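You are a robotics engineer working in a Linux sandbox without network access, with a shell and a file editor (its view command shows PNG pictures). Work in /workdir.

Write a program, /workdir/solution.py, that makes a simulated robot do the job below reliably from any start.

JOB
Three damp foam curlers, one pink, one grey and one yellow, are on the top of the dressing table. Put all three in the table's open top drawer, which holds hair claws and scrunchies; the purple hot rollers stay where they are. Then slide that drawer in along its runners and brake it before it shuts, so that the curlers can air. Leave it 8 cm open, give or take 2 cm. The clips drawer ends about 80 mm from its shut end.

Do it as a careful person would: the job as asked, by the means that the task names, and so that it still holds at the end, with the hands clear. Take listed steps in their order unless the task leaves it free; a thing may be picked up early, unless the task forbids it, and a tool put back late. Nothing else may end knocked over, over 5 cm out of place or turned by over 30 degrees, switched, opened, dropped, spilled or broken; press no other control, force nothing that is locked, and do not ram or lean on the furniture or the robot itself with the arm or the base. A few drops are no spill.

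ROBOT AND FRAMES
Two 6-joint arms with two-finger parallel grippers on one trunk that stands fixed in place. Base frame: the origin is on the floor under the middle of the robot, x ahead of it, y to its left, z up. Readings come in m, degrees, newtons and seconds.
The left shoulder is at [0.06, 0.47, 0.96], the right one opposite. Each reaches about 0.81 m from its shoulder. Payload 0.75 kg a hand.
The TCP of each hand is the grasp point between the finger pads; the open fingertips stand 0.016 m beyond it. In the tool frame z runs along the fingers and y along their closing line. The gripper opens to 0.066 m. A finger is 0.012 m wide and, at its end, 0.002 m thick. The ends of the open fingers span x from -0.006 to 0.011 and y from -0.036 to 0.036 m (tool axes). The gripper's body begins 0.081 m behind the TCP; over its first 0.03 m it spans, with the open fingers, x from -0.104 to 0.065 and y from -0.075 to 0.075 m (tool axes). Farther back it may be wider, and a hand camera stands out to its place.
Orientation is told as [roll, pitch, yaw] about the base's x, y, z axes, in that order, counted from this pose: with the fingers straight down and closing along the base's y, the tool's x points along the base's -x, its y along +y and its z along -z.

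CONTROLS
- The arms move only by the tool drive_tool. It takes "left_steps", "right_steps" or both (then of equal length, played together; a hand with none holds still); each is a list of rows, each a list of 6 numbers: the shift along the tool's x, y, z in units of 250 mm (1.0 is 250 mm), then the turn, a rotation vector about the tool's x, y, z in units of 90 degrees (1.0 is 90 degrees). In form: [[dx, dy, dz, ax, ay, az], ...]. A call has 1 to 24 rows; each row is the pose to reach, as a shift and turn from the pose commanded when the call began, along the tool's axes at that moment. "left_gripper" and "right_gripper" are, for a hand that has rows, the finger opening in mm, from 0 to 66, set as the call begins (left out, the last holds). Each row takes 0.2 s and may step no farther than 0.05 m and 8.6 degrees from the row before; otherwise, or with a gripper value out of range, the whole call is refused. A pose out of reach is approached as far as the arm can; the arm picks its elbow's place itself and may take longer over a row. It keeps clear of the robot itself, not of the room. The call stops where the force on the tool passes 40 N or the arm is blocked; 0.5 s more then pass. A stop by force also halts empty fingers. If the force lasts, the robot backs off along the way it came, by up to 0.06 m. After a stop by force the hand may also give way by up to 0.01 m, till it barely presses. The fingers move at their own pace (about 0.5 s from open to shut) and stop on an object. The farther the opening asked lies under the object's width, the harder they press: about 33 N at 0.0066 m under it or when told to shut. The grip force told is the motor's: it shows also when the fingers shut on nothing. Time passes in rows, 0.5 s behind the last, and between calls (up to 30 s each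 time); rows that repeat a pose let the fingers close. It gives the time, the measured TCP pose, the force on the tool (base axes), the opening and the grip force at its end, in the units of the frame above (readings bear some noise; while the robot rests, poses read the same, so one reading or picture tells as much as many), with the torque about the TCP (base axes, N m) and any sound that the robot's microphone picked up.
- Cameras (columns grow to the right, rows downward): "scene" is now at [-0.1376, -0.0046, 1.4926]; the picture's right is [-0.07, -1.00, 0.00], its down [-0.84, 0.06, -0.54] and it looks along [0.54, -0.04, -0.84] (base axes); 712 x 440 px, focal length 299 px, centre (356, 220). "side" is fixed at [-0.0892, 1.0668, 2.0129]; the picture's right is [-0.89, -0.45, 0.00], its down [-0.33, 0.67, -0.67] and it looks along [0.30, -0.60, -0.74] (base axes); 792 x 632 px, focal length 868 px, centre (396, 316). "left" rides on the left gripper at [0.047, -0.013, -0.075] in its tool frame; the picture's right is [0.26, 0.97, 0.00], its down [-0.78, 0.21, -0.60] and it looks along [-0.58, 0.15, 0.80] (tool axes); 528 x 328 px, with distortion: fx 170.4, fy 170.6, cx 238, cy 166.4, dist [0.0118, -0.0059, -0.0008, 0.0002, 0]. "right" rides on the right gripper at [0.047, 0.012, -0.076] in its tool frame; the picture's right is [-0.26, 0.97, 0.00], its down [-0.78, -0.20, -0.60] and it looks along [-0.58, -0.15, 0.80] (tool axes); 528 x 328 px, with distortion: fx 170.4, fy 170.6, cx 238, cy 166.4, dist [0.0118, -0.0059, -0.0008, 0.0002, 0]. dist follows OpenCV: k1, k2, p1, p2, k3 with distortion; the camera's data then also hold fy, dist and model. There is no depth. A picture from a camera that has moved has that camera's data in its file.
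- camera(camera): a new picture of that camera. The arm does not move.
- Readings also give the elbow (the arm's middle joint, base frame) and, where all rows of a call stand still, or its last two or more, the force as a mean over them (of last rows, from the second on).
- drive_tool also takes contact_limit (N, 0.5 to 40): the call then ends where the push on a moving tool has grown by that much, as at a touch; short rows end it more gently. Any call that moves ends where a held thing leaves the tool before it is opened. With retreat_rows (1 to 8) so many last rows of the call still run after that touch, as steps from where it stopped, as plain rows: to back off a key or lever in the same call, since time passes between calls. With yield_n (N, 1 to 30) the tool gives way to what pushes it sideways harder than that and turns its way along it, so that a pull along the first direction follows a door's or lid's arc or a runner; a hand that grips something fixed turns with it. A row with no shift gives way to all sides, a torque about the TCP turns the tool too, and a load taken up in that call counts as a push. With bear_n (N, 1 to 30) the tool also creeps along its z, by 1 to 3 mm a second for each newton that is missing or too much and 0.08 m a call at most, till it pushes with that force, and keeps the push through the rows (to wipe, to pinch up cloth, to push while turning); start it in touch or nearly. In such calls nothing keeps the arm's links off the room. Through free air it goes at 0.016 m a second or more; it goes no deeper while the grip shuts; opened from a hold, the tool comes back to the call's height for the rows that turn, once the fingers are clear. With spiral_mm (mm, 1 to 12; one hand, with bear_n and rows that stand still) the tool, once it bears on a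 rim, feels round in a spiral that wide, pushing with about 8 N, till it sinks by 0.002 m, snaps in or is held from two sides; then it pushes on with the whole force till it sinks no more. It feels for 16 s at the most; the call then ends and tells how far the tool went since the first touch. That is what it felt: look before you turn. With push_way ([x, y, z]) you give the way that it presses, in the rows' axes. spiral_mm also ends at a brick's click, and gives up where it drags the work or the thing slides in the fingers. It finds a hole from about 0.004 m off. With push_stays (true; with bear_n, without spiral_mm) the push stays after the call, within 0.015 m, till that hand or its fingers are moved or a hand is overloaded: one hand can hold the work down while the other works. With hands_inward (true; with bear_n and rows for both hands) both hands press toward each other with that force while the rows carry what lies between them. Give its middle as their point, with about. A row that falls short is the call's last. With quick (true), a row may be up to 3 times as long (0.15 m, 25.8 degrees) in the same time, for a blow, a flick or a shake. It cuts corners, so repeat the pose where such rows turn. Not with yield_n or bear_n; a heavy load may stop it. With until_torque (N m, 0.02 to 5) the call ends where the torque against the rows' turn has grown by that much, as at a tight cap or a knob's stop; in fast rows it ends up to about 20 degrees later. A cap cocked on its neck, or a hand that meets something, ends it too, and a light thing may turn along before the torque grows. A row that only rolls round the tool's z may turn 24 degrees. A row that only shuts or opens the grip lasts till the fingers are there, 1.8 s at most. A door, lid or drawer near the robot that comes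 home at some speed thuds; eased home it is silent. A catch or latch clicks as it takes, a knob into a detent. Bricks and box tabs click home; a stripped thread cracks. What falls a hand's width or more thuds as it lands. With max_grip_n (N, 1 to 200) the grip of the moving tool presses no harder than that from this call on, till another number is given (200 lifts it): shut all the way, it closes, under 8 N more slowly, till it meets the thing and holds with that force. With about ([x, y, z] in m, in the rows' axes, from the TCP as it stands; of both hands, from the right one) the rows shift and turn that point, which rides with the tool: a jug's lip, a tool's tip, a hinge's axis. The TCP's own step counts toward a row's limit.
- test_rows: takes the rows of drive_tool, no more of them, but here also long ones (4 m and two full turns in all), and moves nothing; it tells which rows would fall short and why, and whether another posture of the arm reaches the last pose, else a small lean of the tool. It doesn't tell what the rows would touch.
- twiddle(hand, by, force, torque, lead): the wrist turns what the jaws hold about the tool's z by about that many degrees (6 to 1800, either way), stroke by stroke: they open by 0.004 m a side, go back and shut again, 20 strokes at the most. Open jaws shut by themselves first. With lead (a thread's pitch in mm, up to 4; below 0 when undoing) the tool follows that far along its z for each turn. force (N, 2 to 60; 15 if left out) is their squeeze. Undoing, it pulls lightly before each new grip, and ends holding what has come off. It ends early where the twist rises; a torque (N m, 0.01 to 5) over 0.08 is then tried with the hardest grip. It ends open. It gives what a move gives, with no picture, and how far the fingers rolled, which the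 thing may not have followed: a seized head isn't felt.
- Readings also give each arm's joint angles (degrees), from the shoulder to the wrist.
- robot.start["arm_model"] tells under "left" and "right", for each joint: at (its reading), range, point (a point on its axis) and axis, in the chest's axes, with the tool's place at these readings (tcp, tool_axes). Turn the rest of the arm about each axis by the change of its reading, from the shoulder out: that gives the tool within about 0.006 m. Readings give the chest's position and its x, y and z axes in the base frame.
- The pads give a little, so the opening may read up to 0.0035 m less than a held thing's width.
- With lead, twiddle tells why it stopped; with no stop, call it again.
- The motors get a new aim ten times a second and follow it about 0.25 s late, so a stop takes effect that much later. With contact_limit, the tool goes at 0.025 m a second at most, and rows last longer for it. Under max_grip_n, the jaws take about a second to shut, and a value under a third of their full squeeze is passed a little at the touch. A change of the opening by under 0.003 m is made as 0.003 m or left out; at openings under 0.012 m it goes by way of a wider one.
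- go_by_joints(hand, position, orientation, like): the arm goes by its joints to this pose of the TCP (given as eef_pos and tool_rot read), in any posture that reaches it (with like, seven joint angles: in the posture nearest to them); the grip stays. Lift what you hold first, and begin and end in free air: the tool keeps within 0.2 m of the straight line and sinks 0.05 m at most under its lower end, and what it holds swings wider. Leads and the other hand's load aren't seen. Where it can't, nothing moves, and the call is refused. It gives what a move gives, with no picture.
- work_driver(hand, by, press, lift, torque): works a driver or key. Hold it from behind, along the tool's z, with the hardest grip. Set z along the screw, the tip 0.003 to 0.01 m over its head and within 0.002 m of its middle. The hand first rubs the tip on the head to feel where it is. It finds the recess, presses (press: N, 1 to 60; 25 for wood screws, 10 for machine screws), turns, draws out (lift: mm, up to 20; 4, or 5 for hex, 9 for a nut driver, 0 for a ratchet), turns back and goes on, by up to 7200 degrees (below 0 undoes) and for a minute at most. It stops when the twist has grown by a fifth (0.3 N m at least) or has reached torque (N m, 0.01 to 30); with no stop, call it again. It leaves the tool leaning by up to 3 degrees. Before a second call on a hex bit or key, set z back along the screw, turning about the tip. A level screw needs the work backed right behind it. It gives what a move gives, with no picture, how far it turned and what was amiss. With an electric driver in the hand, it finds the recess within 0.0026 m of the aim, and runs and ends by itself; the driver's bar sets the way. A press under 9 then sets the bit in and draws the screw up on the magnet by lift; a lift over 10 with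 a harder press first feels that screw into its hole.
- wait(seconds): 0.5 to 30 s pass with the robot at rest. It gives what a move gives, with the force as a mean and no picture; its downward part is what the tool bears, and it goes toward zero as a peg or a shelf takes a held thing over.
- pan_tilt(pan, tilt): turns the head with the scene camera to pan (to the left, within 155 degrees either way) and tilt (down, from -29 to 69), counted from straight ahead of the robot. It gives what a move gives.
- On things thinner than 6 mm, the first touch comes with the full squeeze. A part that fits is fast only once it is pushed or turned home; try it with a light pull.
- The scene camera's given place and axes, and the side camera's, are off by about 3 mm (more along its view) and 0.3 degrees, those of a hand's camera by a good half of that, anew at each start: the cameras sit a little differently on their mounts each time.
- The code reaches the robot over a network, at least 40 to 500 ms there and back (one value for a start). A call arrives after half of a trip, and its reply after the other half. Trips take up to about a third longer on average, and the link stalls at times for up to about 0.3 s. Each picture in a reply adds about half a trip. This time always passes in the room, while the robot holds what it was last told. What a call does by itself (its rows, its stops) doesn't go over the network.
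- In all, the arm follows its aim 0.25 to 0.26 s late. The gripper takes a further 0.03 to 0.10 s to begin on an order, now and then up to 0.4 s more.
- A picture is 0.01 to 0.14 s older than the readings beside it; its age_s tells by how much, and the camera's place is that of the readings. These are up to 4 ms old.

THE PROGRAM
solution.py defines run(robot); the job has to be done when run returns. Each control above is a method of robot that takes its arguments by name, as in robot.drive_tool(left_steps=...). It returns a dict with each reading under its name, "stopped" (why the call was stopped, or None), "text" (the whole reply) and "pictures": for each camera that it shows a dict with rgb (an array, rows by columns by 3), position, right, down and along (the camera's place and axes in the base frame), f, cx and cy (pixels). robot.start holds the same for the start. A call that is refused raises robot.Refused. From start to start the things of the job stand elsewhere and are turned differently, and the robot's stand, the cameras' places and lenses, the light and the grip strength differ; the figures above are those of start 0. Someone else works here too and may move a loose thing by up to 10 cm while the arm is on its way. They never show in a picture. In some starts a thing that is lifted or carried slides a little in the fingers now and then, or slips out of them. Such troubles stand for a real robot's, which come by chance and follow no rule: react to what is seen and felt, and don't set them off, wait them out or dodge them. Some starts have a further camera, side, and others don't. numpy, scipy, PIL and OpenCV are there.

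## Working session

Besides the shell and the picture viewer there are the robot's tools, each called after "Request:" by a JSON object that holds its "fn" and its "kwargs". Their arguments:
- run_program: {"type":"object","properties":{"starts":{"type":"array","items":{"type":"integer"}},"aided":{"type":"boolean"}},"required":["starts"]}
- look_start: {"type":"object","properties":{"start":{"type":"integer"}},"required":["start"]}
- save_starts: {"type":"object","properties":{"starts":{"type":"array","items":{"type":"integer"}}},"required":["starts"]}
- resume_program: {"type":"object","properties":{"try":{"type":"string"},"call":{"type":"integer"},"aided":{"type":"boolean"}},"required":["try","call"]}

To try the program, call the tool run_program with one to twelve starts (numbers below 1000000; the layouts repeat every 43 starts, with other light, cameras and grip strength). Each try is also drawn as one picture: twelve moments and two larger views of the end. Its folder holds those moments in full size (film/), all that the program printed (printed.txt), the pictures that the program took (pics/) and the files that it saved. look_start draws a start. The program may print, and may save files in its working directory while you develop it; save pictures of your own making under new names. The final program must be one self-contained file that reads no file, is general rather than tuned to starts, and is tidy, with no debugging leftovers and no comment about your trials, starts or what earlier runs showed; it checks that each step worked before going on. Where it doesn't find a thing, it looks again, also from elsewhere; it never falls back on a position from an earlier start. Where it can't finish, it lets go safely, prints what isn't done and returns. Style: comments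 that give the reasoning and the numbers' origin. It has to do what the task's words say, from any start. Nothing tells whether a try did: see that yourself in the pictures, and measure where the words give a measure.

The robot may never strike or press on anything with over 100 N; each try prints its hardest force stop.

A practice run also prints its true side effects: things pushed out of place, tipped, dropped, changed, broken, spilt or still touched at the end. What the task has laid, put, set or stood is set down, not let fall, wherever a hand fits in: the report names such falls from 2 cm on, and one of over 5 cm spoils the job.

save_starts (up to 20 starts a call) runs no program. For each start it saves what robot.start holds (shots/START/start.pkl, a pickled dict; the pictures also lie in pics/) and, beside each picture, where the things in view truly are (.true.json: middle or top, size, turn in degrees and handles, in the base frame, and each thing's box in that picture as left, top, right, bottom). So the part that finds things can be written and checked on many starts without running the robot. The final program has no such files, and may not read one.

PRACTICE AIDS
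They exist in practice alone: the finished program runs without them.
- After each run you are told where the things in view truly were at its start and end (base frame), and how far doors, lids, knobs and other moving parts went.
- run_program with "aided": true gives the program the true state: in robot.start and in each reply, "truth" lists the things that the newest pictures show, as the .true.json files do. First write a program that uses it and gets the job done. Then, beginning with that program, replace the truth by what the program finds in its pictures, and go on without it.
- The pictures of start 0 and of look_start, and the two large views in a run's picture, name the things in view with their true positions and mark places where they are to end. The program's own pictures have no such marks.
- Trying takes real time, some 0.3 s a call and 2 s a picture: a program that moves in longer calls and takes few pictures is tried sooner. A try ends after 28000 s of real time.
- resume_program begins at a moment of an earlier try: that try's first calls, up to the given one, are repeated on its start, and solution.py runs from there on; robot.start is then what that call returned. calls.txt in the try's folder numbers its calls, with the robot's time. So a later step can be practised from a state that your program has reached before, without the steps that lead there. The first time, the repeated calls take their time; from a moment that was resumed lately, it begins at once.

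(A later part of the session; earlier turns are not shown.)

```bash
cd /workdir/dev && cat -n core.py | sed -n 620,1250p
```

```text
   620	            self.move(place, aim(0, 0))
   621	
   622	
   623	# ------------------------------------------------------------------ planning
   624	
   625	Grasp = namedtuple("Grasp", "arm curler axes opening score")
   626	Berth = namedtuple("Berth", "position axes tilt score")
   627	
   628	
   629	def grip_point(curler, axes):
   630	    """The TCP's place for a grip on the half that the curler's axis points away from."""
   631	    return curler.centre - curler.axis * (LENGTH / 2 - GRIP_INSET) - axes @ PAD
   632	
   633	
   634	def pointing_from(curler, axes):
   635	    """The same curler, with its axis pointing away from a hand that has those axes."""
   636	    flip = 1 if curler.axis @ axes[:, 2] > 0 else -1
   637	    return Curler(curler.colour, curler.centre, curler.frame * [flip, 1, flip], curler.width)
   638	
   639	
   640	def shortfall(curler, axes):
   641	    """How far the TCP has to stay above the grip point, because the open fingertips would
   642	    else meet the table beside a lying curler."""
   643	    return 0 if curler.upright else max(-(TIP_CORNERS @ axes[2]).min() - RADIUS + 0.002, 0)
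   644	
   645	
   646	def pick_point(curler, axes):
   647	    return grip_point(pointing_from(curler, axes), axes) + shortfall(curler, axes) * UP
   648	
   649	
   650	def hand_spheres(position, axes, opening):
   651	    finger = FINGER + [0, opening / 2, 0, 0]
   652	    spheres = np.vstack([finger, finger * [1, -1, 1, 1], BODY])
   653	    return position + spheres[:, :3] @ axes.T, spheres[:, 3]
   654	
   655	
   656	def room_round(centres, radii, curlers, clutter):
   657	    """The least gap between some spheres and the things near them."""
   658	    gaps = [clutter.room(centres)] + [curler.distance(centres) for curler in curlers]
   659	    return (np.min(gaps, 0) - radii).min()
   660	
   661	
   662	def grasp_choices(arm, curler):
   663	    """Tool axes that take the curler by its sides, each with a cost in m of clearance.
   664	
   665	    The hand comes from the robot's side and is always raised a little. That keeps its
   666	    bracket from hanging over what stands behind the curlers, and adds to the reach."""
   667	    radial = heading_of(curler.centre - arm.shoulder)
   668	    if curler.upright:
   669	        for swing, pitch in product(range(-45, 46, 15), range(25, 71, 5)):
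   670	            yield aim(radial + swing, pitch), 1e-4 * (abs(swing) + abs(pitch - 30))
   671	        return
   672	    for end, skew, pitch, lean in product((1, -1), range(-45, 46, 15), (20, 32, 45, 58),
   673	                                          (0, -10, 10)):
   674	        heading = heading_of(end * curler.axis) + skew  # the closing pads turn it by the skew
   675	        if np.cos(np.radians(heading - radial)) > -0.2:
   676	            cost = 8e-6 * skew ** 2 + 6e-4 * abs(lean) + 1e-4 * abs(pitch - 32)
   677	            yield turn(turn(UP, heading)[:, 0], lean) @ aim(heading, pitch), cost
   678	
   679	
   680	def hover_point(arm, point, axes):
   681	    """Back along the fingers and up to the carrying height: within reach if `point` is."""
   682	    hover = np.append((point - STAND_OFF * axes[:, 2])[:2], CARRY_Z)
   683	    homeward = unit((arm.shoulder - hover) * [1, 1, 0])
   684	    choices = (hover + back * homeward for back in np.arange(0, 0.1, 0.01))
   685	    return next((place for place in choices if arm.spare_reach(place, axes) > 0.01), hover)
   686	
   687	
   688	def plan_grasp(arm, curler, others, clutter):
   689	    """The grasp within reach that keeps the hand clearest of other things, or None."""
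   690	    best = None
   691	    for axes, cost in grasp_choices(arm, curler):
   692	        point = pick_point(curler, axes)
   693	        way_in = [point - back * axes[:, 2] for back in np.linspace(0, STAND_OFF, 4)]
   694	        spare = min(arm.spare_reach(place, axes) for place in way_in)
   695	        if spare < 0:
   696	            continue
   697	        for opening in (WIDE, AJAR):
   698	            centres, radii = map(np.concatenate, zip(*(hand_spheres(place, axes, opening)
   699	                                                       for place in way_in)))
   700	            room = room_round(centres, radii, others, clutter)
   701	            into_top = min((centres[:, 2] - radii).min() - TOP_Z, 0)
   702	            # 0.02 m covers the errors of camera and arm; more room adds nothing.
   703	            score = (min(room, 0.02) + into_top + 0.4 * min(spare, 0.025) - cost
   704	                     - 0.2 * (WIDE - opening))
   705	            if best is None or score > best.score:
   706	                best = Grasp(arm, curler, axes, opening, score)
   707	    return best
   708	
   709	
   710	def plan_berth(arm, holds, table, clutter, stowed):
   711	    """Where and how the arm can set a curler on the drawer's floor, or None. `holds` lists
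   712	    the hand's possible tilts, each with the curler as it would lie in the hand.
   713	
   714	    The drawer's mouth is 0.18 m wide. The gripper is 0.17 m across its camera and bracket
   715	    but 0.15 m along its rail, so it goes in with the rail across the mouth, midway."""
   716	    heading = table.heading - 90 * arm.outward
   717	
   718	    def floor_room(spot, along):
   719	        spot = spot[None] + along * table.leftward
   720	        return np.min([clutter.room(spot)]
   721	                      + [other.distance(spot + RADIUS * UP) for other in stowed]) - RADIUS
   722	
   723	    best = None
   724	    for tilt, held in holds:
   725	        slope = np.degrees(np.arccos(min(abs(aim(0, tilt)[2] @ held.axis), 1)))
   726	        stands = slope < 20
   727	        axes = turn(table.leftward, -LEAN) @ aim(heading, tilt)
   728	        foot = axes @ (held.centre + stands * held.axis * LENGTH / 2)
   729	        foot[2] = (held.rims() @ axes[2]).min()
   730	        askew = max(min(slope, 90 - slope) - 8, 0)  # from 8 degrees it settles gently
   731	        u = -table.gap / 2 + (foot - axes @ RAIL) @ table.inward
   732	        for v in np.arange(-0.15, 0.151, 0.005):
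   733	            spot = table.to_base([u, v, FLOOR_Z])
   734	            position = spot - foot
   735	            spare = min(arm.spare_reach(np.append(position[:2], z), axes)
   736	                        for z in (position[2] - 0.01, WALL_Z, CLEAR_Z))
   737	            centres, radii = hand_spheres(position, axes, WIDE)
   738	            low = centres[:, 2] - radii < WALL_Z + 0.02
   739	            outermost = (abs(table.from_base(centres[low])[:, 1]) + radii[low]).max()
   740	            if spare < 0 or outermost > WALL_HALF - 0.03:
   741	                continue
   742	            room = min([floor_room(spot, along) for along in ([0] if stands else [-0.02, 0, 0.02])]
   743	                       + [(other.distance(centres) - radii).min() for other in stowed])
   744	            # Room counts most. Then fill the row tightly from the left, the curlers' side,
   745	            # where the next one would find room too.
   746	            score = (4 * min(room, BERTH_ROOM) + min(floor_room(spot, -0.045), BERTH_ROOM)
   747	                     + 0.08 * v + 0.3 * min(spare, 0.02) - 4e-4 * askew - 1e-4 * abs(tilt))
   748	            if best is None or score > best.score:
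   749	                best = Berth(position, axes, tilt, score)
   750	    return best
   751	
   752	
   753	def upright_hold(tilt):
   754	    """How a hand that is raised by `tilt` holds an upright curler, in the tool frame."""
   755	    frame = turn(TOOL_Y, tilt)
   756	    return Curler(None, PAD + frame[:, 2] * (LENGTH / 2 - GRIP_INSET), frame)
   757	
   758	
   759	# ------------------------------------------------------------------- the job
   760	
   761	class Job:
   762	    HEAD_SLACK = (0.001, 0.3)  # the head camera is too far off to tell height by size
   763	    HAND_SLACK = (0.007, 4.0)  # the arms' stated errors: some millimetres, 2 to 6 degrees
   764	
   765	    def __init__(self, robot):
   766	        self.robot = robot
   767	        self.readings = dict(robot.start)
   768	        self.arms = [Arm(robot, self.readings, side) for side in ("left", "right")]
   769	        self.whites = {}
   770	        self.table = self.top = self.floor = None
   771	        self.waiting = {}  # the curlers that are seen on the top, by colour
   772	        self.stowed = {}   # those in the drawer
   773	
   774	    # ---- looking
   775	
   776	    def look(self, camera):
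   777	        """A new view. Each camera's colour cast is taken from the marble once."""
   778	        picture = self.robot.camera(camera=camera)["pictures"][camera]
   779	        view = View(picture, self.whites.get(camera))
   780	        if self.table and camera not in self.whites:
   781	            white = view.marble_white(self.table)
   782	            if white is not None:
   783	                self.whites[camera] = white
   784	                view.balance(white)
   785	        return view
   786	
   787	    def face(self, point):
   788	        """Turn the head camera, which sits about at (-0.13, 0, 1.5), to a point."""
   789	        sight = point - [-0.13, 0.0, 1.5]
   790	        tilt = np.degrees(np.arcsin(-unit(sight)[2]))
   791	        self.robot.pan_tilt(pan=float(heading_of(sight)), tilt=float(min(tilt, 68)))
   792	
   793	    def face_work(self):
   794	        self.face(self.table.to_base([0.0, 0.15, TOP_Z]))
   795	
   796	    def locate_table(self):
   797	        for arm in self.arms:
   798	            arm.park()
   799	        for y in (0.1, 0.45, -0.3, 0.25, -0.1):
   800	            self.face(np.array([0.5, y, TOP_Z]))
   801	            self.table = find_table(self.look("scene"))
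   802	            if self.table:
   803	                self.face_work()
   804	                return
   805	        raise Mishap("the open drawer was not found")
   806	
   807	    def on_top(self, point):
   808	        u, v, _ = self.table.from_base(point)
   809	        return -0.015 < u < 0.45 and -0.3 < v < 0.9
   810	
   811	    def in_drawer(self, point):
   812	        u, v, _ = self.table.from_base(point)
   813	        return -self.table.gap < u < 0.2 and abs(v) < WALL_HALF
   814	
   815	    def missing(self):
   816	        return [c for c in HUES if c not in self.waiting and c not in self.stowed]
   817	
   818	    def survey(self):
   819	        """With the arms out of the way, see what is on the top and in the drawer."""
   820	        for arm in self.arms:
   821	            arm.park()
   822	        view = self.look("scene")
   823	        self.table = find_table(view) or self.table
   824	        # A curler counts as stowed while its colour shows within 0.04 m (12 pixels) of its berth.
   825	        self.stowed = {colour: curler for colour, curler in self.stowed.items() if 20 < np.sum(
   826	            view.foam(colour) & binary_dilation(curler.silhouette(view), iterations=12))}
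   827	        self.waiting = {}
   828	        for colour in self.missing():
   829	            if curler := find_resting(view, colour, TOP_Z, self.on_top, self.HEAD_SLACK):
   830	                self.waiting[colour] = curler
   831	        self.top = top_clutter(view, self.table, self.waiting.values())
   832	        self.floor = drawer_clutter(view, self.table)
   833	        if not self.waiting and self.missing():
   834	            self.search()
   835	
   836	    def search(self):
   837	        """Look for missing curlers with the hands' cameras: over the top, and only then in
   838	        the drawer, where a scrunchie might pass for one."""
   839	        for u, v in ((0.1, 0.25), (0.1, 0.45), (0.05, 0.65), (0.05, 0.0), (-0.08, 0.0)):
   840	            place = self.table.to_base([u, v, CARRY_Z])
   841	            arm = min(self.arms, key=lambda arm: np.linalg.norm(place - arm.shoulder))
   842	            axes = aim(heading_of(place - arm.shoulder), 25)
   843	            place = hover_point(arm, place, axes)
   844	            if arm.spare_reach(place, axes) < 0:
   845	                continue
   846	            self.other(arm).park()
   847	            arm.move(place, axes)
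   848	            view = self.look(arm.side)
   849	            for colour in self.missing():
   850	                if curler := find_resting(view, colour, TOP_Z, self.on_top, self.HAND_SLACK):
   851	                    self.waiting[colour] = curler
   852	                elif u < 0 and (curler := find_resting(view, colour, FLOOR_Z, self.in_drawer,
   853	                                                       self.HAND_SLACK)):
   854	                    self.stowed[colour] = curler
   855	            if self.waiting:
   856	                return
   857	        for arm in self.arms:
   858	            arm.park()
   859	
   860	    # ---- taking a curler from the top
   861	
   862	    def choose_grasp(self):
   863	        """The clearest grasp; among equals the nearest, which frees the way to the others."""
   864	        grasps = []
   865	        for arm, curler in product(self.arms, self.waiting.values()):
   866	            others = [other for other in self.waiting.values() if other is not curler]
   867	            if grasp := plan_grasp(arm, curler, others, self.top):
   868	                grasps.append(grasp)
   869	        if not grasps:
   870	            raise Mishap("no curler on the top is within reach")
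   871	        return max(grasps, key=lambda grasp: grasp.score
   872	                   - 0.02 * np.linalg.norm(grasp.curler.centre - grasp.arm.shoulder))
   873	
   874	    def approach(self):
   875	        """Hover before a curler. Plan anew if the hand's camera shows that any was moved."""
   876	        for _ in range(4):
   877	            grasp = self.choose_grasp()
   878	            arm = grasp.arm
   879	            self.other(arm).park()
   880	            point = pick_point(grasp.curler, grasp.axes)
   881	            hover = hover_point(arm, point, grasp.axes)
   882	            arm.move(hover, grasp.axes)
   883	            arm.move(point - STAND_OFF * grasp.axes[:, 2], grasp.axes)
   884	            view = self.look(arm.side)
   885	            changed = False
   886	            for colour, known in list(self.waiting.items()):
   887	                seen = find_resting(view, colour, TOP_Z, self.on_top, self.HAND_SLACK)
   888	                wanted = known is grasp.curler
   889	                if wanted and seen is None:
   890	                    raise Mishap(f"the {colour} curler is no longer where it was seen")
   891	                if wanted or (seen and seen.match > 0.88):
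   892	                    # The two cameras disagree by up to 0.02 m on a curler that has stayed.
   893	                    moved = (np.linalg.norm(seen.centre - known.centre) > 0.025
   894	                             or abs(seen.axis @ known.axis) < 0.95)
   895	                    changed |= moved
   896	                    if wanted or moved:
   897	                        self.waiting[colour] = seen
< truncated lines 279-315 >
... this.
   935	            arm.move(arm.position + 0.06 * UP - 0.015 * axes[:, 2], axes, step=0.02)
   936	            arm.move(hover, axes)
   937	        except Mishap:
   938	            if not arm.held:
   939	                arm.release(opening)
   940	                arm.move(hover, axes)
   941	            raise
   942	        return arm
   943	
   944	    # ---- passing it to the other hand
   945	
   946	    def other(self, arm):
   947	        return self.arms[arm is self.arms[0]]
   948	
   949	    def berth(self, arm, holds=None):
   950	        holds = holds or [(tilt, arm.held) for tilt in range(-35, 41, 5)]
   951	        return plan_berth(arm, holds, self.table, self.floor, self.stowed.values())
   952	
   953	    def bring_over_drawer(self, arm, position, axes):
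   954	        """Carry along the top as far as the drawer, not across the open floor."""
   955	        u, v, _ = self.table.from_base(arm.position)
   956	        if abs(v) > WALL_HALF:
   957	            corner = self.table.to_base([min(u, 0.03), np.sign(v) * (WALL_HALF - 0.03), CARRY_Z])
   958	            arm.move(corner, arm.raised(corner, heading_of(corner - arm.shoulder)))
   959	        arm.move(position, axes)
   960	
   961	    def hand_over(self, giver, tilt):
   962	        """Pass the curler on above the drawer. The giver rolls over so that the free end
   963	        points at the taker, whose fingers close crosswise to the giver's and so cannot
   964	        meet them. The taker grips askew by the tilt that it will need in the drawer."""
   965	        taker, side = self.other(giver), giver.outward
   966	        # Midway between the shoulders, as far as that is well over the drawer.
   967	        line = self.table.to_base(grid([-self.table.gap / 2], np.linspace(-0.1, 0.1, 11), [1.0]))
   968	        place = min(line.reshape(-1, 3), key=lambda point: abs(point[1]))
   969	        # The hands share the slant so that neither wrist comes near to straight. A curler
   970	        # that was taken lying points up from the fingers already and needs no roll.
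   971	        pitch = 90 - 0.4 * abs(giver.slant)
   972	        rolls = (90, 180) if giver.slant > 0 else (0,)
   973	        turns = [giver.raised(place, -90 * side)]
   974	        turns += [aim(-90 * side, pitch, -roll * side) for roll in rolls]
   975	        self.bring_over_drawer(giver, place, turns[0])
   976	        done = 1
   977	        try:
   978	            for axes in turns[1:]:
   979	                giver.move(place, axes)
   980	                done += 1
   981	            self.take_from(giver, taker, tilt)
   982	        finally:
   983	            # Back the way it turned: the wrist's roll ends at 175 degrees.
   984	            for axes in reversed(turns[:min(done, len(turns) - 1)]):
   985	                giver.move(place + [0, 0.17 * side, 0.05], axes)
   986	        return taker
   987	
   988	    def take_from(self, giver, taker, tilt):
   989	        doubt = (0.015, 0.015, 0.015, 6, 12)
   990	        for tries_left in (2, 1, 0):
   991	            if taker.opening < WIDE - 0.003:
   992	                taker.release()
   993	            curler = giver.load()
   994	            for back in (STAND_OFF + 0.02, STAND_OFF):
   995	                # The camera's side of the hand faces the robot, clear of the table.
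   996	                closing = np.cross(curler.axis, [1.0, 0.0, 0.0])
   997	                axes = frame_about(-curler.axis, closing) @ turn(TOOL_Y, -tilt)
   998	                ready = grip_point(pointing_from(curler, axes), axes) - back * axes[:, 2]
   999	                taker.move(ready, axes)
  1000	                giver.check_hold()
  1001	                curler = find_near(self.look(taker.side), curler, doubt) or curler
  1002	            try:
  1003	                self.close_in(taker, pointing_from(curler, axes), axes, grip_point, doubt)
  1004	                self.ease_off(giver, taker)
  1005	                break
  1006	            except Mishap:
  1007	                holds = giver.still_holds()
  1008	                taker.release()
  1009	                taker.move(ready, axes)
  1010	                if not (holds and tries_left):
  1011	                    raise
  1012	        away = giver.position - 0.07 * giver.load().axis
  1013	        giver.release()
  1014	        giver.move(away, step=0.02)
  1015	        taker.check_hold()
  1016	
  1017	    @staticmethod
  1018	    def ease_off(giver, taker):
  1019	        """As the giver eases, the foam flattens the other way, and the taker's fingers
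  1020	        need a moment to follow it. The giver steadies the curler till they have."""
  1021	        for _ in range(3):
  1022	            giver.set_fingers(giver.opening + 0.0035, rows=4)
  1023	            taker.check_hold()
  1024	            if taker.opening < giver.opening - 0.004:
  1025	                return
  1026	
  1027	    # ---- setting it down
  1028	
  1029	    def line_up(self, arm):
  1030	        """Hover over a berth, and see on the way whether the curler has slid in the fingers."""
  1031	        if berth := self.berth(arm):
  1032	            above = np.append(berth.position[:2], CLEAR_Z)
  1033	            self.bring_over_drawer(arm, hover_point(arm, above, berth.axes), berth.axes)
  1034	            seen = find_near(self.look(arm.side), arm.load(), (0.008, 0.001, 0.012, 2, 10))
  1035	            if seen and seen.match > 0.87:
  1036	                arm.held = seen.into(arm.position, arm.axes)
  1037	            return self.berth(arm) or berth
  1038	        raise Mishap(f"the {arm.side} hand does not reach the drawer's floor")
  1039	
  1040	    def stow(self, arm):
  1041	        """Set the held curler on the drawer's floor and take the hand out."""
  1042	        berth = self.line_up(arm)
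  1043	        for shift in (0.0, -0.012, 0.012):  # if the hand meets the drawer's mouth, try beside it
  1044	            position, axes = berth.position + shift * self.table.inward, berth.axes
  1045	            above = np.append(position[:2], CLEAR_Z)
  1046	            arm.move(above, axes)
  1047	            # This far down only the fingers are in the mouth; from there on, feel the way.
  1048	            arm.move(np.append(position[:2], FRONT_Z + 0.02), axes, step=0.02)
  1049	            # Aim 0.005 m deep, as the arm may read that much low; a scrunchie is 0.02 m thick.
  1050	            if arm.lower(position - 0.005 * UP, axes) < 0.035:
  1051	                break
  1052	            arm.move(above, axes, step=0.02)
  1053	        else:
  1054	            raise Mishap("the hand does not get down into the drawer")
  1055	        self.stowed[arm.held.colour] = arm.load()
  1056	        arm.release(AJAR)
  1057	        arm.move(position + 0.06 * UP, axes, step=0.012)
  1058	        arm.move(above, axes, step=0.025)
  1059	
  1060	    def put_back(self, arm):
  1061	        """Set a curler that cannot be stowed on the freest part of the top within reach."""
  1062	        pitch = (arm.slant + 15) % 90 - 15  # at which the curler stands, or else lies
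  1063	        choices = []
  1064	        for spot in grid(np.arange(0.06, 0.2, 0.02), np.arange(-0.25, 0.55, 0.02), [TOP_Z]).reshape(-1, 3):
  1065	            spot = self.table.to_base(spot)
  1066	            axes = aim(heading_of(spot - arm.shoulder), pitch)
  1067	            position = spot - (arm.held.rims() @ axes[2]).min() * UP
  1068	            centres, radii = hand_spheres(position, axes, AJAR)
  1069	            room = room_round(np.vstack([centres, spot]), np.append(radii, LENGTH / 2),
  1070	                              self.waiting.values(), self.top)
  1071	            choices.append((room + min(arm.spare_reach(position, axes), 0.02), position, axes))
  1072	        _, position, axes = max(choices, key=lambda choice: choice[0])
  1073	        hover = hover_point(arm, position, axes)
  1074	        arm.rise()
  1075	        arm.move(hover_point(arm, arm.position, arm.axes))
  1076	        arm.move(hover, axes)
  1077	        arm.move(position + 0.06 * UP, axes)
  1078	        arm.lower(position - 0.005 * UP, axes)
  1079	        arm.release(AJAR)
  1080	        arm.move(position + 0.06 * UP, axes, step=0.012)
  1081	        arm.move(hover, axes)
  1082	
  1083	    def free_hands(self):
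  1084	        for arm in self.arms:
  1085	            if arm.still_holds():
  1086	                self.other(arm).release()
  1087	                self.other(arm).park()
  1088	                self.put_back(arm)
  1089	
  1090	    def deliver(self, arm):
  1091	        """Stow the held curler, by the other hand if that one has a clearly better berth."""
  1092	        own = self.berth(arm)
  1093	        passed = self.berth(self.other(arm), [(t, upright_hold(t)) for t in range(0, 26, 5)])
  1094	        if passed and (own is None or passed.score > own.score + 0.016):  # 0.004 m of room
  1095	            arm = self.hand_over(arm, passed.tilt)
  1096	        self.stow(arm)
  1097	
  1098	    def stow_curlers(self):
  1099	        """Three rounds do it; the others are for curlers that were moved or have slipped."""
  1100	        for _ in range(10):
  1101	            self.survey()
  1102	            if not self.waiting:
  1103	                return
  1104	            try:
  1105	                self.deliver(self.pick())
  1106	            except Mishap as mishap:
  1107	                print(f"Trying again: {mishap}.")
  1108	                self.free_hands()
  1109	        self.survey()
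  1110	
  1111	    # ---- the drawer
  1112	
  1113	    def measure_opening(self):
  1114	        """Bring the drawer's opening up to date; False if its front is hidden."""
  1115	        opening = find_opening(self.look("scene"), self.table)
  1116	        self.table.opening = opening or self.table.opening
  1117	        return opening is not None
  1118	
  1119	    def reach_before_drawer(self, u, z):
  1120	        """Put shut fingertips before the drawer's front, as near to its middle as an arm
  1121	        reaches all the way in. Returns that arm."""
  1122	        table, axes = self.table, aim(self.table.heading, PUSH_PITCH[0])
  1123	        last = u + table.opening - WANTED_OPENING
  1124	        choices = [(min(0.03, *(arm.spare_reach(table.to_base(place), axes) for place in
  1125	                                ([u, v, CLEAR_Z], [u, v, z], [last, v, z]))) - 0.1 * abs(v), arm, v)
  1126	                   for v in np.linspace(-0.15, 0.15, 7) for arm in reversed(self.arms)]
  1127	        _, arm, v = max(choices, key=lambda choice: choice[0])
  1128	        arm.set_fingers(0)
  1129	        arm.move(table.to_base([u, v, CLEAR_Z]), axes)
  1130	        arm.move(table.to_base([u, v, FRONT_Z + 0.05]), axes)
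  1131	        if arm.lower(table.to_base([u, v, z]), axes) > 0.012:
  1132	            arm.park()
  1133	            raise Mishap("the fingers do not get down before the drawer")
  1134	        return arm
  1135	
  1136	    def slide_drawer(self):
  1137	        """Slide the drawer in with the fingertips on its front, in ever shorter and slower
  1138	        strokes, measuring after each, so that it comes to rest at the wanted opening.
  1139	
  1140	        A stretching arm's friction reads as 20 N and more, which together with the drawer's
  1141	        drag would pass the 40 N stop. So the hand pushes by swinging from the wrist."""
  1142	        table = self.table
  1143	        trail = FRONT_THICKNESS + 0.012  # of the TCP behind the front's inner face, in touch
  1144	        first, z = -table.gap - trail - 0.023, FRONT_Z - 0.016
  1145	        arm = self.reach_before_drawer(first, z)
  1146	        u, v, _ = table.from_base(arm.position)
  1147	        hanging = aim(table.heading, PUSH_PITCH[0])
  1148	        try:
  1149	            for _ in range(30):
  1150	                rest = table.opening - WANTED_OPENING
  1151	                if rest < OPENING_TOLERANCE / 6:
  1152	                    break
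  1153	                stroke = np.clip(0.7 * rest, 0.007, 0.025)
  1154	                pitch = np.degrees(np.arcsin(arm.axes[:, 2] @ table.inward + stroke / HAND))
  1155	                if pitch > PUSH_PITCH[1]:  # off the front, bring the wrist up for a new swing
  1156	                    arm.move(table.to_base([u - 0.03, v, z]), hanging)
  1157	                    u, v, _ = table.from_base(arm.position)
  1158	                    continue
  1159	                arm.move(table.to_base([u + stroke, v, z]), aim(table.heading, pitch),
  1160	                         step=min(0.006, stroke / 3))
  1161	                (u, v, _), before = table.from_base(arm.position), table.opening
  1162	                table.opening = min(before, SETBACK - u - trail)  # holds while the front is hidden
  1163	                if self.measure_opening() and table.opening < before - 0.003:
  1164	                    trail = -table.gap - u
  1165	        finally:
  1166	            arm.move(table.to_base([max(u - 0.05, first), v, z + 0.01]), hanging, step=0.015)
  1167	            arm.park()
  1168	
  1169	    def do(self):
  1170	        self.locate_table()
  1171	        self.stow_curlers()
  1172	        if self.waiting:
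  1173	            raise Mishap("not all curlers could be taken from the top")
  1174	        for _ in range(4):
  1175	            try:
  1176	                self.slide_drawer()
  1177	            except Mishap as mishap:
  1178	                print(f"Starting over at the drawer: {mishap}.")
  1179	            if not self.measure_opening():
  1180	                self.locate_table()
  1181	            if self.table.opening < WANTED_OPENING + OPENING_TOLERANCE / 2:
  1182	                break
  1183	
  1184	    def let_go(self):
  1185	        """Set down what a hand still holds and draw the hands in, as far as each step goes."""
  1186	        for step in [self.free_hands] + [arm.park for arm in self.arms]:
  1187	            try:
  1188	                step()
  1189	            except (Mishap, self.robot.Refused) as mishap:
  1190	                print(f"The hands are not clear: {mishap}.")
  1191	
  1192	    def report(self):
  1193	        undone = [f"the {colour} curler is not seen in the drawer"
  1194	                  for colour in HUES if colour not in self.stowed]
  1195	        if self.table is None or abs(self.table.opening - WANTED_OPENING) > OPENING_TOLERANCE:
  1196	            undone.append("the drawer does not stand 8 cm open")
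  1197	        if undone:
  1198	            print("Not done: " + "; ".join(undone) + ".")
  1199	        else:
  1200	            print(f"Done: the curlers are in the drawer, {1000 * self.table.opening:.0f} mm open.")
  1201	
  1202	
  1203	def run(robot):
  1204	    job = Job(robot)
  1205	    try:
  1206	        job.do()
  1207	    except (Mishap, robot.Refused) as mishap:
  1208	        print(f"Giving up: {mishap}.")
  1209	        job.let_go()
  1210	    job.report()
```

```bash
cd /workdir/dev && cat dbg.py build.sh x5.py x4.py; ls /workdir/runs | tail -12
```

```text
# ======== debug wrapper
import pickle, sys, time as _time
np.set_printoptions(precision=1, suppress=True, linewidth=250)
_run = run; _LOG = []; _TXT = []; _S = {}
def _p(*a): _TXT.append(' '.join(str(x) for x in a))
def _who():
    f = sys._getframe(2); n = []
    while f and len(n) < 2:
        if f.f_code.co_name not in ('move', '_move', 'w', '_look'): n.append(f.f_code.co_name)
        f = f.f_back
    return '<'.join(n)
class _R:
    def __init__(s, r): s.r = r
    def __getattr__(s, k): return getattr(s.r, k)
    def camera(s, camera):
        d = s.r.camera(camera=camera); j = _S['job']
        _LOG.append({**{k: v for k, v in j.readings.items() if k not in ('arm_model', 'truth')}, **d, 'white': j.whites.get(camera), 'tag': _who()})
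        _S['truth'] = d.get('truth'); _p(f'  [pic {len(_LOG)-1} {camera}]', [t['now'] for t in d.get('truth', []) if t['name'] == 'clips drawer' and 'now' in t and t['now'] != .21] or '')
        return d
_i = Job.__init__
def _init(s, r): _i(s, r); _S['job'] = s
Job.__init__ = _init
_m = Arm.move
def _move(s, position, axes=None, step=0.04, **k):
    a = s.axes if axes is None else axes
    try: return _m(s, position, axes, step, **k)
    finally:
        r = s.readings; t = _S['job'].table
        _p(r['t'], s.side[0], _who(), 'at', np.int32((t.from_base(s.position) if t else s.position) * 1000), 'err', (s.position - position) @ a * 1000, '%.0fdeg' % np.degrees(Rotation.from_matrix(s.axes @ a.T).magnitude()), 'F', np.int32(r[s.side + '_ft_force']), 'op', s.opening, 'q', np.int32(r[s.side + '_joint angles'])[[0, 1, 3, 4, 5, 6]], (r["stopped"] or "").replace("the force on the tool changed by as much as was asked", "touch").split(";")[0][11:90])
Arm.move = _move
_f = Arm.set_fingers
def _sf(s, *a, **k):
    _f(s, *a, **k); r = s.readings; _p(r['t'], s.side[0], 'fingers', a, r['left_opening'], r['right_opening'], r[s.side + '_grip_force'], r['stopped'] or '')
Arm.set_fingers = _sf
_d = Arm.drive
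def _drv(s, *a, **k):
    o = _d(s, *a, **k)
    for l in s.readings['text'].split('\n'):
        if 'sound' in l or 'heard' in l or 'thud' in l: _p('   SOUND', l)
    return o
Arm.drive = _drv
def _desc(c):
    if c is None: return None
    j = _S['job']; s = f'{c.colour} {j.table.from_base(c.centre)*1000} tilt {np.degrees(np.arccos(min(1,abs(c.axis[2])))):.0f} m {c.match:.2f}'
    cam = list(_LOG[-1]['pictures'])[0]
    for a in j.arms:
        if a.side == cam:
            h = pointing_from(c, a.axes).into(a.position, a.axes); s += f' tool {h.centre*1000} {np.degrees(np.arctan2(h.axis[:2], h.axis[2]))}'
    T = [t for t in _S.get('truth') or [] if t['name'] == 'foam curler']
    if T:
        t = min(T, key=lambda t: np.linalg.norm(t['centre'] - c.centre)); s += f" vs true {(c.centre-t['centre'])*1000} tilt {t['tilt']}"
    return s
def _wrap(name, show):
    f = globals()[name]
    def w(*a, **k):
        t0 = _time.time(); o = f(*a, **k); _p('    ', name, show(o, a), '(%.1fs)' % (_time.time() - t0) if _time.time() - t0 > 1 else '')
        if name == 'find_near': _LOG[-1]['guess'] = (a[1].__dict__, a[2])
        return o
    globals()[name] = w
_wrap('find_resting', lambda o, a: _desc(o) or f'{a[1]} {a[2]} None')
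_wrap('find_near', lambda o, a: _desc(o))
_wrap('find_table', lambda o, a: o and (o.origin[:2] * 1000, round(float(o.heading), 1), round(float(o.opening), 4)))
_wrap('find_opening', lambda o, a: o and round(o, 4))
_wrap('plan_grasp', lambda o, a: o and f'{o.arm.side} {o.curler.colour} pitch {np.degrees(np.arccos(-o.axes[2,2])):.0f} swing {heading_of(o.axes[:,2])-heading_of(o.curler.centre-o.arm.shoulder):.0f} open {o.opening} score {o.score*1000:.1f}')
_wrap('plan_berth', lambda o, a: o and f'{a[0].side} {a[2].from_base(o.position)*1000} tilt {o.tilt} score {o.score*1000:.1f}')
def run(robot):
    try: _run(_R(robot))
    finally:
        for d in _LOG:
            for p in d['pictures'].values(): p['rgb'] = cv2.imencode('.png', p['rgb'])[1]
        pickle.dump(_LOG, open('log.pkl', 'wb')); open('trace.txt', 'w').write('\n'.join(_TXT) + '\n')
#!/bin/bash
cd /workdir/dev; if [ "$1" = final ]; then cp core.py ../solution.py; else cat core.py dbg.py $1 > ../solution.py; fi; python3 -m py_compile ../solution.py && echo built

# experiment: true place of the held curler just before it is let go, and after
_rel = Arm.release
def _release(s, opening=WIDE):
    j = _S['job']
    if s.held and s.position[2] < .75:
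        c = s.load(); o = []
        for k in range(2):
            T = [t for t in s.robot.r.camera(camera=s.side)['truth'] if t['name'] == 'foam curler']
            if T:
                t = min(T, key=lambda t: np.linalg.norm(t['centre'] - c.centre)); o += [(t['centre'] - c.centre) @ j.table.axes.T * 1000, t['tilt']]
            if k == 0: _rel(s, opening)
        _p('TRUE', s.side, j.table.from_base(c.centre) * 1000, *o)
    else: _rel(s, opening)
Arm.release = _release

# experiment: let the first curler (and the 3rd pick) fall out while carried over the top
_pick = Job.pick; _N = [0]
def _pk(s):
    arm, o = _pick(s); _N[0] += 1
    if _N[0] in (1, 3):
        rng = np.random.default_rng(int(abs(arm.position[0]) * 1e4))
        ax = turn(unit(rng.normal(size=3) * [1, 1, 0]), 25) @ arm.axes
        if arm.spare_reach(arm.position, ax) < 0: ax = arm.axes @ turn(UP, 35)
        arm.move(arm.position - .03 * UP, ax)
        arm.drive([[0.] * 6] * 3, **{arm.side + '_gripper': 45}); arm.set_fingers(0, rows=8); _p('=== DROPPED')
    return arm, o
Job.pick = _pk
015_start60
015_start61
015_start68
015_start75
016_start45
016_start63
016_start67
016_start69
016_start71
016_start72
016_start77
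016_start78
```

```bash
cd /workdir/dev && cat -n core.py | sed -n 279,350p; cat -n core.py | sed -n 896,944p
```

```text
   279	        far = np.roll(pale, -2, 0) * np.roll(wood, 2, 0)
   280	        total = np.cumsum(wood * end, 0)
   281	        for gap in range(12, 60):  # from 0.07 m to the end of the runners
   282	            score = np.sqrt(abs(near[:-gap] * far[gap:])) * (total[gap:] - total[:-gap]) / gap
   283	            if score.max() > best_score:
   284	                i, j = np.unravel_index(score.argmax(), score.shape)
   285	                x, y, _ = frame.to_base([steps[i + gap], steps[j], 0])
   286	                best_score, best = score.max(), Table(x, y, heading, gap * cell + SETBACK)
   287	    return best
   288	
   289	
   290	def find_table(view):
   291	    """The table's frame and the drawer's opening, fitted to the top's edge, the drawer's
   292	    front and its right wall; None if they do not show."""
   293	    table = rough_table(view)
   294	    if table is None:
   295	        return None
   296	    along = np.linspace(-0.18, 0.18, 37)
   297	    for reach in (0.024, 0.012):
   298	        wall = grid(np.linspace(0.055 - table.gap, 0.01, 15), [-WALL_HALF], [WALL_Z])
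   299	        edges = [  # points, the way across the edge, the image, whether it moves with the drawer
   300	            (grid([0], along, [LIP_Z]), (1, 0), view.blue, 0),
   301	            (grid([-table.gap], along, [FRONT_Z]), (-1, 0), view.blue, 1),
   302	            (wall, (0, 1), view.wood(), 0)]
   303	        rows, offsets = [], []
   304	        for points, (du, dv), image, moves in edges:
   305	            points = points.reshape(-1, 3)
   306	            offset, rise = edge_offsets(view, image, table.to_base(points),
   307	                                        du * table.inward + dv * table.leftward, reach)
   308	            clear = rise > 0.12
   309	            if clear.mean() < 0.5:
   310	                return None
   311	            rows += [(du, dv, dv * u - du * v, moves) for u, v, _ in points[clear]]
   312	            offsets += list(offset[clear])
   313	        fit = least_squares(lambda x, a, b: a @ x - b, np.zeros(4), loss="soft_l1",
   314	                            f_scale=0.001, args=(np.array(rows), np.array(offsets)))
   315	        x, y, _ = table.to_base([*fit.x[:2], 0])
   316	        table = Table(x, y, table.heading + np.degrees(fit.x[2]), table.opening + fit.x[3])
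   317	    return table if np.mean(abs(fit.fun) < 0.003) > 0.7 else None  # 0.003 m is one pixel
   318	
   319	
   320	def find_opening(view, table):
   321	    """The opening of a drawer that stands within 0.025 m of where `table` has it; None if
   322	    its front is hidden."""
   323	    points = grid([-table.gap], np.linspace(-0.19, 0.19, 39), [FRONT_Z]).reshape(-1, 3)
   324	    offset, rise = edge_offsets(view, view.blue, table.to_base(points), -table.inward, 0.028)
   325	    # The hand hides a part and adds edges of its own: go by the largest group in line.
   326	    in_line = (abs(offset[:, None] - offset) < 0.002) & (rise > 0.12) & (abs(offset) < 0.025)
   327	    group = in_line[in_line.sum(1).argmax()]
   328	    return table.opening + np.median(offset[group]) if group.mean() > 0.33 else None
   329	
   330	
   331	def patches(view, colour):
   332	    """The connected patches of a curler's colour, with the tube's dark hole filled."""
   333	    square = np.ones((3, 3))
   334	    mask = cv2.morphologyEx(np.uint8(view.foam(colour)), cv2.MORPH_CLOSE, square)
   335	    mask = cv2.morphologyEx(np.uint8(binary_fill_holes(mask)), cv2.MORPH_OPEN, square)
   336	    count, labels, stats, _ = cv2.connectedComponentsWithStats(mask)
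   337	    return [labels == k for k in range(1, count) if stats[k, cv2.CC_STAT_AREA] >= 30]
   338	
   339	
   340	def outside_by(outline, points):
   341	    """Signed distances (pixels) of points from a convex outline."""
   342	    sides = np.roll(outline, -1, 0) - outline
   343	    normals = sides[:, ::-1] * [1, -1] / (np.linalg.norm(sides, axis=1, keepdims=True) + 1e-9)
   344	    return (points @ normals.T - (outline * normals).sum(1)).max(1)
   345	
   346	
   347	def fit_curler(view, patch, guess, doubt):
   348	    """Move the guess till its outline lies on the patch's border. `doubt` is how far the
   349	    guess may be off: along its x, y and z (m) and about its x and y (degrees)."""
   350	    # Black fingers, the other curlers and the picture's frame may hide a part. A border
   896	                    if wanted or moved:
   897	                        self.waiting[colour] = seen
   898	            curler = self.waiting[grasp.curler.colour]
   899	            if not changed and arm.spare_reach(pick_point(curler, grasp.axes), grasp.axes) >= 0:
   900	                return grasp._replace(curler=curler)
   901	            arm.move(hover, grasp.axes)
   902	        raise Mishap("the curlers do not stay put")
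   903	
   904	    def close_in(self, arm, curler, axes, point_on, doubt):
   905	        """Bring the open fingers round a curler by the hand's own camera, and shut them.
   906	        The arm's errors cancel as the curler comes between the pads."""
   907	        # Across the curler, the pads are 0.012 m wide. Along the closing line the fingers
   908	        # have 0.008 m or more to spare. Along the curler, a grip 0.005 m off still holds.
   909	        tolerance = np.array([0.0035, 0.005, 0.005])
   910	        # A joint that reverses sticks for up to 0.03 m, so a miss that one nudge does
   911	        # not nearly cure gets a new run-up.
   912	        for back, leeway in 2 * [(0.055, 0), (0.02, 0), (0, 1), (0, 1.7)]:
   913	            arm.move(point_on(curler, axes) - back * axes[:, 2], axes, step=0.02)
   914	            seen = find_near(self.look(arm.side), curler, doubt)
   915	            if seen is None or np.linalg.norm(seen.centre - curler.centre) > 0.025:
   916	                raise Mishap(f"the {curler.colour} curler is not before the {arm.side} hand")
   917	            curler = seen
   918	            miss = (point_on(curler, axes) - arm.position) @ frame_about(curler.axis, axes[:, 1])
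   919	            if np.all(abs(miss) < leeway * tolerance):
   920	                arm.grip(pointing_from(curler, axes))
   921	                return
   922	        raise Mishap(f"the {arm.side} hand does not get round the {curler.colour} curler")
   923	
   924	    def pick(self):
   925	        """Take a curler and lift it. Returns the arm."""
   926	        arm, curler, axes, opening, _ = self.approach()
   927	        hover = hover_point(arm, pick_point(curler, axes), axes)
   928	        if abs(arm.opening - opening) > 0.003:
   929	            arm.release(opening)
   930	        doubt = (0.015, 0.015, 0.007, 4, 4) if curler.upright else (0.015, 0.007, 0.015, 4, 15)
   931	        try:
   932	            self.close_in(arm, curler, axes, pick_point, doubt)
   933	            del self.waiting[curler.colour]
   934	            # Straight up at first; the joints' friction swallows 0.03 m of this.
   935	            arm.move(arm.position + 0.06 * UP - 0.015 * axes[:, 2], axes, step=0.02)
   936	            arm.move(hover, axes)
   937	        except Mishap:
   938	            if not arm.held:
   939	                arm.release(opening)
   940	                arm.move(hover, axes)
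   941	            raise
   942	        return arm
   943	
   944	    # ---- passing it to the other hand
```

```bash
cd /workdir/runs/016_start77 && cat printed.txt; grep -n "" trace.txt | wc -l; grep -n "hand_over" trace.txt | cut -c1-60; ls
```

```text
Trying again: the pink curler is not in the right hand.
Trying again: the pink curler is no longer where it was seen.
Trying again: no curler on the top is within reach.
Trying again: the pink curler is no longer where it was seen.
Trying again: no curler on the top is within reach.
Trying again: the pink curler is no longer where it was seen.
Trying again: the pink curler is no longer where it was seen.
Trying again: the pink curler is no longer where it was seen.
Giving up: not all curlers could be taken from the top.
Not done: the pink curler is not seen in the drawer; the drawer does not stand 8 cm open.
449
36:30.5 l bring_over_drawer<hand_over at [  -5  182 1031] er
37:32.9 l bring_over_drawer<hand_over at [-89 100 999] err [
38:36.6 l hand_over<deliver at [-89  96 981] err [-1.6 17.2 
39:40.0 l hand_over<deliver at [ -91   99 1002] err [2.1 0.2
40:44.0 r take_from<hand_over at [ -92  -33 1052] err [ 2.8 
43:45.0 r take_from<hand_over at [ -85  -11 1041] err [-2.4 
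59:60.4 l take_from<hand_over at [-91 162 977] err [-0.5  1.
60:63.9 l hand_over<deliver at [ -89  271 1051] err [-0.1 -1
61:67.8 l hand_over<deliver at [ -90  273 1047] err [ 3.7 -0
118:132.4 l bring_over_drawer<hand_over at [   4  181 1035] 
119:134.7 l bring_over_drawer<hand_over at [-87 101 999] err
120:138.5 l hand_over<deliver at [-89  96 981] err [-1.8 17.
121:141.8 l hand_over<deliver at [ -91   99 1000] err [0.7 0
123:146.7 r take_from<hand_over at [ -94  -31 1048] err [ 4.
126:148.2 r take_from<hand_over at [ -91   16 1022] err [-4.
143:165.1 l take_from<hand_over at [-85 169 985] err [ 3.5 -
144:168.7 l hand_over<deliver at [ -89  270 1046] err [-0.7 
145:172.4 l hand_over<deliver at [ -91  272 1045] err [ 4.9 
177:206.5 l bring_over_drawer<hand_over at [  27  180 1037] 
178:208.8 l bring_over_drawer<hand_over at [-90 101 999] err
179:212.9 l hand_over<deliver at [-90  95 982] err [-0.3 16.
180:216.3 l hand_over<deliver at [ -92   98 1000] err [0.9 1
182:221.7 r take_from<hand_over at [ -91  -25 1048] err [ 0.
185:222.6 r take_from<hand_over at [ -90   -1 1044] err [-2.
201:237.1 l take_from<hand_over at [-91 162 976] err [-0.4  
202:240.7 l hand_over<deliver at [ -90  271 1052] err [ 0.1 
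203:244.4 l hand_over<deliver at [ -91  272 1045] err [ 4.5 
calls.txt
film
film.png
log.pkl
pics
printed.txt
solution.py
trace.txt
```

```bash
cd /workdir/runs/016_start77 && sed -n 176,262p trace.txt | cut -c1-230
```

```text
     plan_berth right [-69.3 -13.  712.5] tilt 0 score 49.8 
206.5 l bring_over_drawer<hand_over at [  27  180 1037] err [ -8.1   1.5 -15.9] 2deg F [-20  16  -8] op 0.0199 q [37 34 52 -1 51  1] 
208.8 l bring_over_drawer<hand_over at [-90 101 999] err [ 1.7  0.1 -0.8] 0deg F [-19  17  -5] op 0.0199 q [ 40  37  54  32  63 -57] 
212.9 l hand_over<deliver at [-90  95 982] err [-0.3 16.1  8.3] 2deg F [ 18 -10  -4] op 0.0199 q [ 35  36  79  90  53 -20] 
216.3 l hand_over<deliver at [ -92   98 1000] err [0.9 1.4 0.8] 1deg F [ 17 -11  -4] op 0.0199 q [35 34 81 91 52 68] 
217.4 r fingers (0.066,) 0.0199 0.066 0.0 
221.7 r take_from<hand_over at [ -91  -25 1048] err [ 0.7 -4.6  0.7] 1deg F [-11  -5   1] op 0.066 q [ 21  17  92  74  64 -11] 
  [pic 28 right] 
     find_near grey [ -88.2   94.8 1003.1] tilt 68 m 0.93 tool [ -3.7   4.5 128.5] [-3.6  0.6] 
222.6 r take_from<hand_over at [ -90   -1 1044] err [-2.3  2.7 -0.6] 0deg F [3 0 5] op 0.066 q [ 24  18  93  77  57 -13] 
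  [pic 29 right] 
     find_near grey [ -86.4  101.4 1001.2] tilt 68 m 0.93 tool [  2.9  -2.4 111.5] [0.4 0.1] 
223.8 r close_in<take_from at [ -90   37 1022] err [ 2.2 -3.9  1.2] 0deg F [-13  -8   0] op 0.066 q [ 29  22  90  78  52 -13] 
  [pic 30 right] 
     find_near grey [ -89.5  103.2 1002.6] tilt 68 m 0.94 tool [ 2.8  6.1 68.7] [-0.6  0.4] 
225.1 r close_in<take_from at [ -89   71 1015] err [-0.5  0.3  0.2] 0deg F [-14 -10   0] op 0.066 q [ 32  26  85  79  49 -12] 
  [pic 31 right] 
     find_near grey [ -90.1  104.8 1004.4] tilt 70 m 0.94 tool [ 3.1  2.  34.6] [-1.   1.8] 
226.2 r close_in<take_from at [ -89   92 1009] err [0.4 0.3 0.3] 0deg F [-14 -11   1] op 0.066 q [ 34  28  82  79  47 -11] 
  [pic 32 right] 
     find_near grey [ -89.8  107.2 1004.8] tilt 68 m 0.96 tool [ 1.2  1.4 15.7] [ 0.7 -0.2] 
230.9 r fingers (0,) 0.0206 0.0259 7.8 
232.7 l fingers (0.0241,) 0.0257 0.0226 7.5 
234.6 l fingers (0.0292,) 0.0293 0.0211 2.3 
235.5 l fingers (0.066,) 0.066 0.0211 0.0 
237.1 l take_from<hand_over at [-91 162 976] err [-0.4  0.6  2.6] 0deg F [ 16 -10  -5] op 0.066 q [28 30 92 93 58 59] 
240.7 l hand_over<deliver at [ -90  271 1052] err [ 0.1 -1.5 -2.1] 1deg F [16 -6 -1] op 0.066 q [ 15  17  99  84  70 -23] 
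244.4 l hand_over<deliver at [ -91  272 1045] err [ 4.5 -1.6  1.8] 1deg F [ 6 -2 -2] op 0.066 q [ 23  15  80  38  70 -74] 
     plan_berth right [-69.3 -12.  713. ] tilt 0 score 49.8 
249.0 r bring_over_drawer<line_up at [ -86  -11 1001] err [-0.8  1.1 18.5] 2deg F [21 20  5] op 0.0211 q [ 44  32  54  -8  85 -45] 
  [pic 33 right] 
     find_near grey [-84.7 -13.9 983.7] tilt 10 m 0.95 tool [ 2.3  1.9 18.1] [1.5 1.6] 
     plan_berth right [-69.3 -11.9 716.7] tilt 0 score 49.8 
250.5 r stow<deliver at [-71  -7 943] err [ -4.2  -3.5 -23.3] 2deg F [2 2 5] op 0.0211 q [ 43  33  64  -9  70 -45] 
252.5 r stow<deliver at [-67 -13 844] err [ 1.6 -2.3 -1.2] 0deg F [2 3 5] op 0.0211 q [ 42  39  72 -10  58 -42] 
253.8 r lower<stow at [-68 -13 822] err [ 2.  -1.2  0.5] 0deg F [2 2 6] op 0.0211 q [ 42  42  72 -10  56 -42] 
255.2 r lower<stow at [-69 -11 798] err [-0.6  0.6  1.8] 0deg F [3 1 5] op 0.0211 q [ 43  44  73 -11  53 -41] 
256.5 r lower<stow at [-69 -10 777] err [-1.3 -0.3 -0.8] 0deg F [3 2 4] op 0.0211 q [ 43  46  73 -11  50 -40] 
257.9 r lower<stow at [-64  -5 775] err [ -6.2  -8.5 -17.9] 3deg F [-7 -1 20] op 0.0211 q [ 43  46  73 -12  48 -38] 
260.4 r stow<deliver at [-74 -18 871] err [ 6.2 16.  46.6] 5deg F [ 0  0 -2] op 0.0211 q [ 42  39  66  -9  68 -46] 
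261.4 r stow<deliver at [-79 -12 925] err [ 0.7 -2.7 -4.8] 1deg F [18 16  0] op 0.0211 q [ 43  33  68  -9  68 -44] 
263.2 r stow<deliver at [-76 -10 867] err [ -1.9 -10.  -23.3] 3deg F [3 2 5] op 0.0211 q [ 43  35  75 -10  57 -41] 
264.5 r lower<stow at [-82 -12 842] err [0.8 2.1 3.1] 0deg F [-10 -10   2] op 0.0211 q [ 44  38  75 -10  57 -41] 
265.9 r lower<stow at [-80  -9 822] err [-2.2 -1.2 -2.2] 0deg F [-3 -2  5] op 0.0211 q [ 44  40  75 -10  55 -40] 
267.2 r lower<stow at [-82 -10 803] err [-1.5  0.7 -0.6] 0deg F [1 3 4] op 0.0211 q [ 44  42  76 -11  52 -40] 
268.6 r lower<stow at [-81 -12 783] err [ 0.3 -0.3  0.1] 0deg F [1 1 5] op 0.0211 q [ 43  44  77 -11  49 -39] 
269.9 r lower<stow at [-80 -12 764] err [ 0.5 -0.6 -0.3] 0deg F [1 1 5] op 0.0209 q [ 43  46  77 -12  47 -38] 
271.3 r lower<stow at [-82 -13 742] err [1.6 1.4 2.6] 0deg F [-6 -5  6] op 0.0211 q [ 43  48  77 -12  45 -37] 
272.7 r lower<stow at [-82 -13 718] err [1.8 1.6 1.3] 1deg F [-12 -11   6] op 0.0211 q [ 44  51  76 -13  43 -37] 
273.7 r lower<stow at [-80 -10 713] err [-1.  -1.  -1.2] 0deg F [-5 -5  6] op 0.0209 q [ 44  52  76 -13  42 -37] 
274.8 r fingers (0.05,) 0.066 0.0499 0.1 
TRUE right [-78.3 -13.1 695.1]
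276.9 r stow<deliver at [-87 -16 753] err [ 4.8 10.8 21.4] 2deg F [ 5  5 -9] op 0.0499 q [ 44  47  77 -11  48 -39] 
279.4 r stow<deliver at [-82 -13 918] err [1.2 1.3 1.1] 1deg F [ 7  6 -5] op 0.0499 q [ 44  33  68  -9  69 -43] 
283.2 l park<survey at [-293  704 1131] err [ 5.3 -2.2 -1.3] 3deg F [ -7  -6 -10] op 0.066 q [-35 -23  99   2 102 -35] 
287.5 r park<survey at [-298 -497 1128] err [ 4.  -3.4  1.7] 3deg F [ -6   6 -11] op 0.0499 q [-36 -21  98   2 102 -36] 
  [pic 34 scene] 
     find_table (array([ 551.9, -104.5]), 0.3, 0.2127) 
     find_resting pink 0.86 None 
292.7 l search<survey at [  48  286 1012] err [7.1 7.1 5. ] 1deg F [-24  14  -9] op 0.066 q [28 38 44  0 73  0] 
  [pic 35 left] 
     find_resting pink 0.86 None 
294.8 l search<survey at [  67  452 1003] err [ 1.6 -4.2 17.7] 1deg F [18 -4  2] op 0.066 q [12 27 65  0 63  0] 
  [pic 36 left] 
     find_resting pink 0.86 None 
297.2 l search<survey at [  11  645 1023] err [-0.6  0.5 -3.3] 1deg F [18  2  3] op 0.066 q [-8 12 84  0 58  0] 
  [pic 37 left] 
     find_resting pink 0.86 None 
300.1 l park<search at [-291  707 1131] err [ 3.5  1.7 -1. ] 2deg F [7 4 2] op 0.066 q [-35 -22  98   1 102 -34] 
304.5 r search<survey at [  19  -27 1016] err [ 3.6 -5.6  2.4] 1deg F [-24 -15  -9] op 0.0499 q [33 39 42  0 74  0] 
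  [pic 38 right] 
     find_resting pink 0.86 None 
306.1 r search<survey at [-104  -20 1003] err [ 1.9  0.5 17.4] 2deg F [15 13  3] op 0.0499 q [41 16 81  0 58  0] 
  [pic 39 right] 
     find_resting pink [165.5 874.7 903.7] tilt 0 m 0.73 tool [-691.5  495.4  402.1] [23.4  0.2] 
     plan_grasp left pink pitch 50 swing -15 open 0.066 score -0.8 
     plan_grasp None 
310.8 r park<approach at [-302 -496 1127] err [ 7.5 -2.8  3. ] 3deg F [ -6   6 -11] op 0.0499 q [-37 -22  99   3 102 -36] 
314.3 l approach<pick at [  94  865 1020] err [ 2.   2.6 -3. ] 1deg F [-18 -10  -4] op 0.066 q [-31  32  63  26  39 -35] 
315.3 l approach<pick at [101 864 983] err [-6.9  0.6 -2.1] 1deg F [3 2 6] op 0.066 q [-31  33  68  31  32 -41] 
  [pic 40 left] 
     find_resting pink 0.86 None 
319.0 l park<survey at [-282  704 1126] err [-5.3 -1.7  3.9] 1deg F [10  5  7] op 0.066 q [-32 -20  98   0 102 -32] 
  [pic 41 scene] 
     find_table (array([ 551.8, -104.3]), 0.3, 0.2127) 
     find_resting pink 0.86 None 
324.0 l search<survey at [  43  281 1011] err [9.5 0.3 5.4] 1deg F [-24  14  -9] op 0.066 q [28 37 45  0 72  0] 
```

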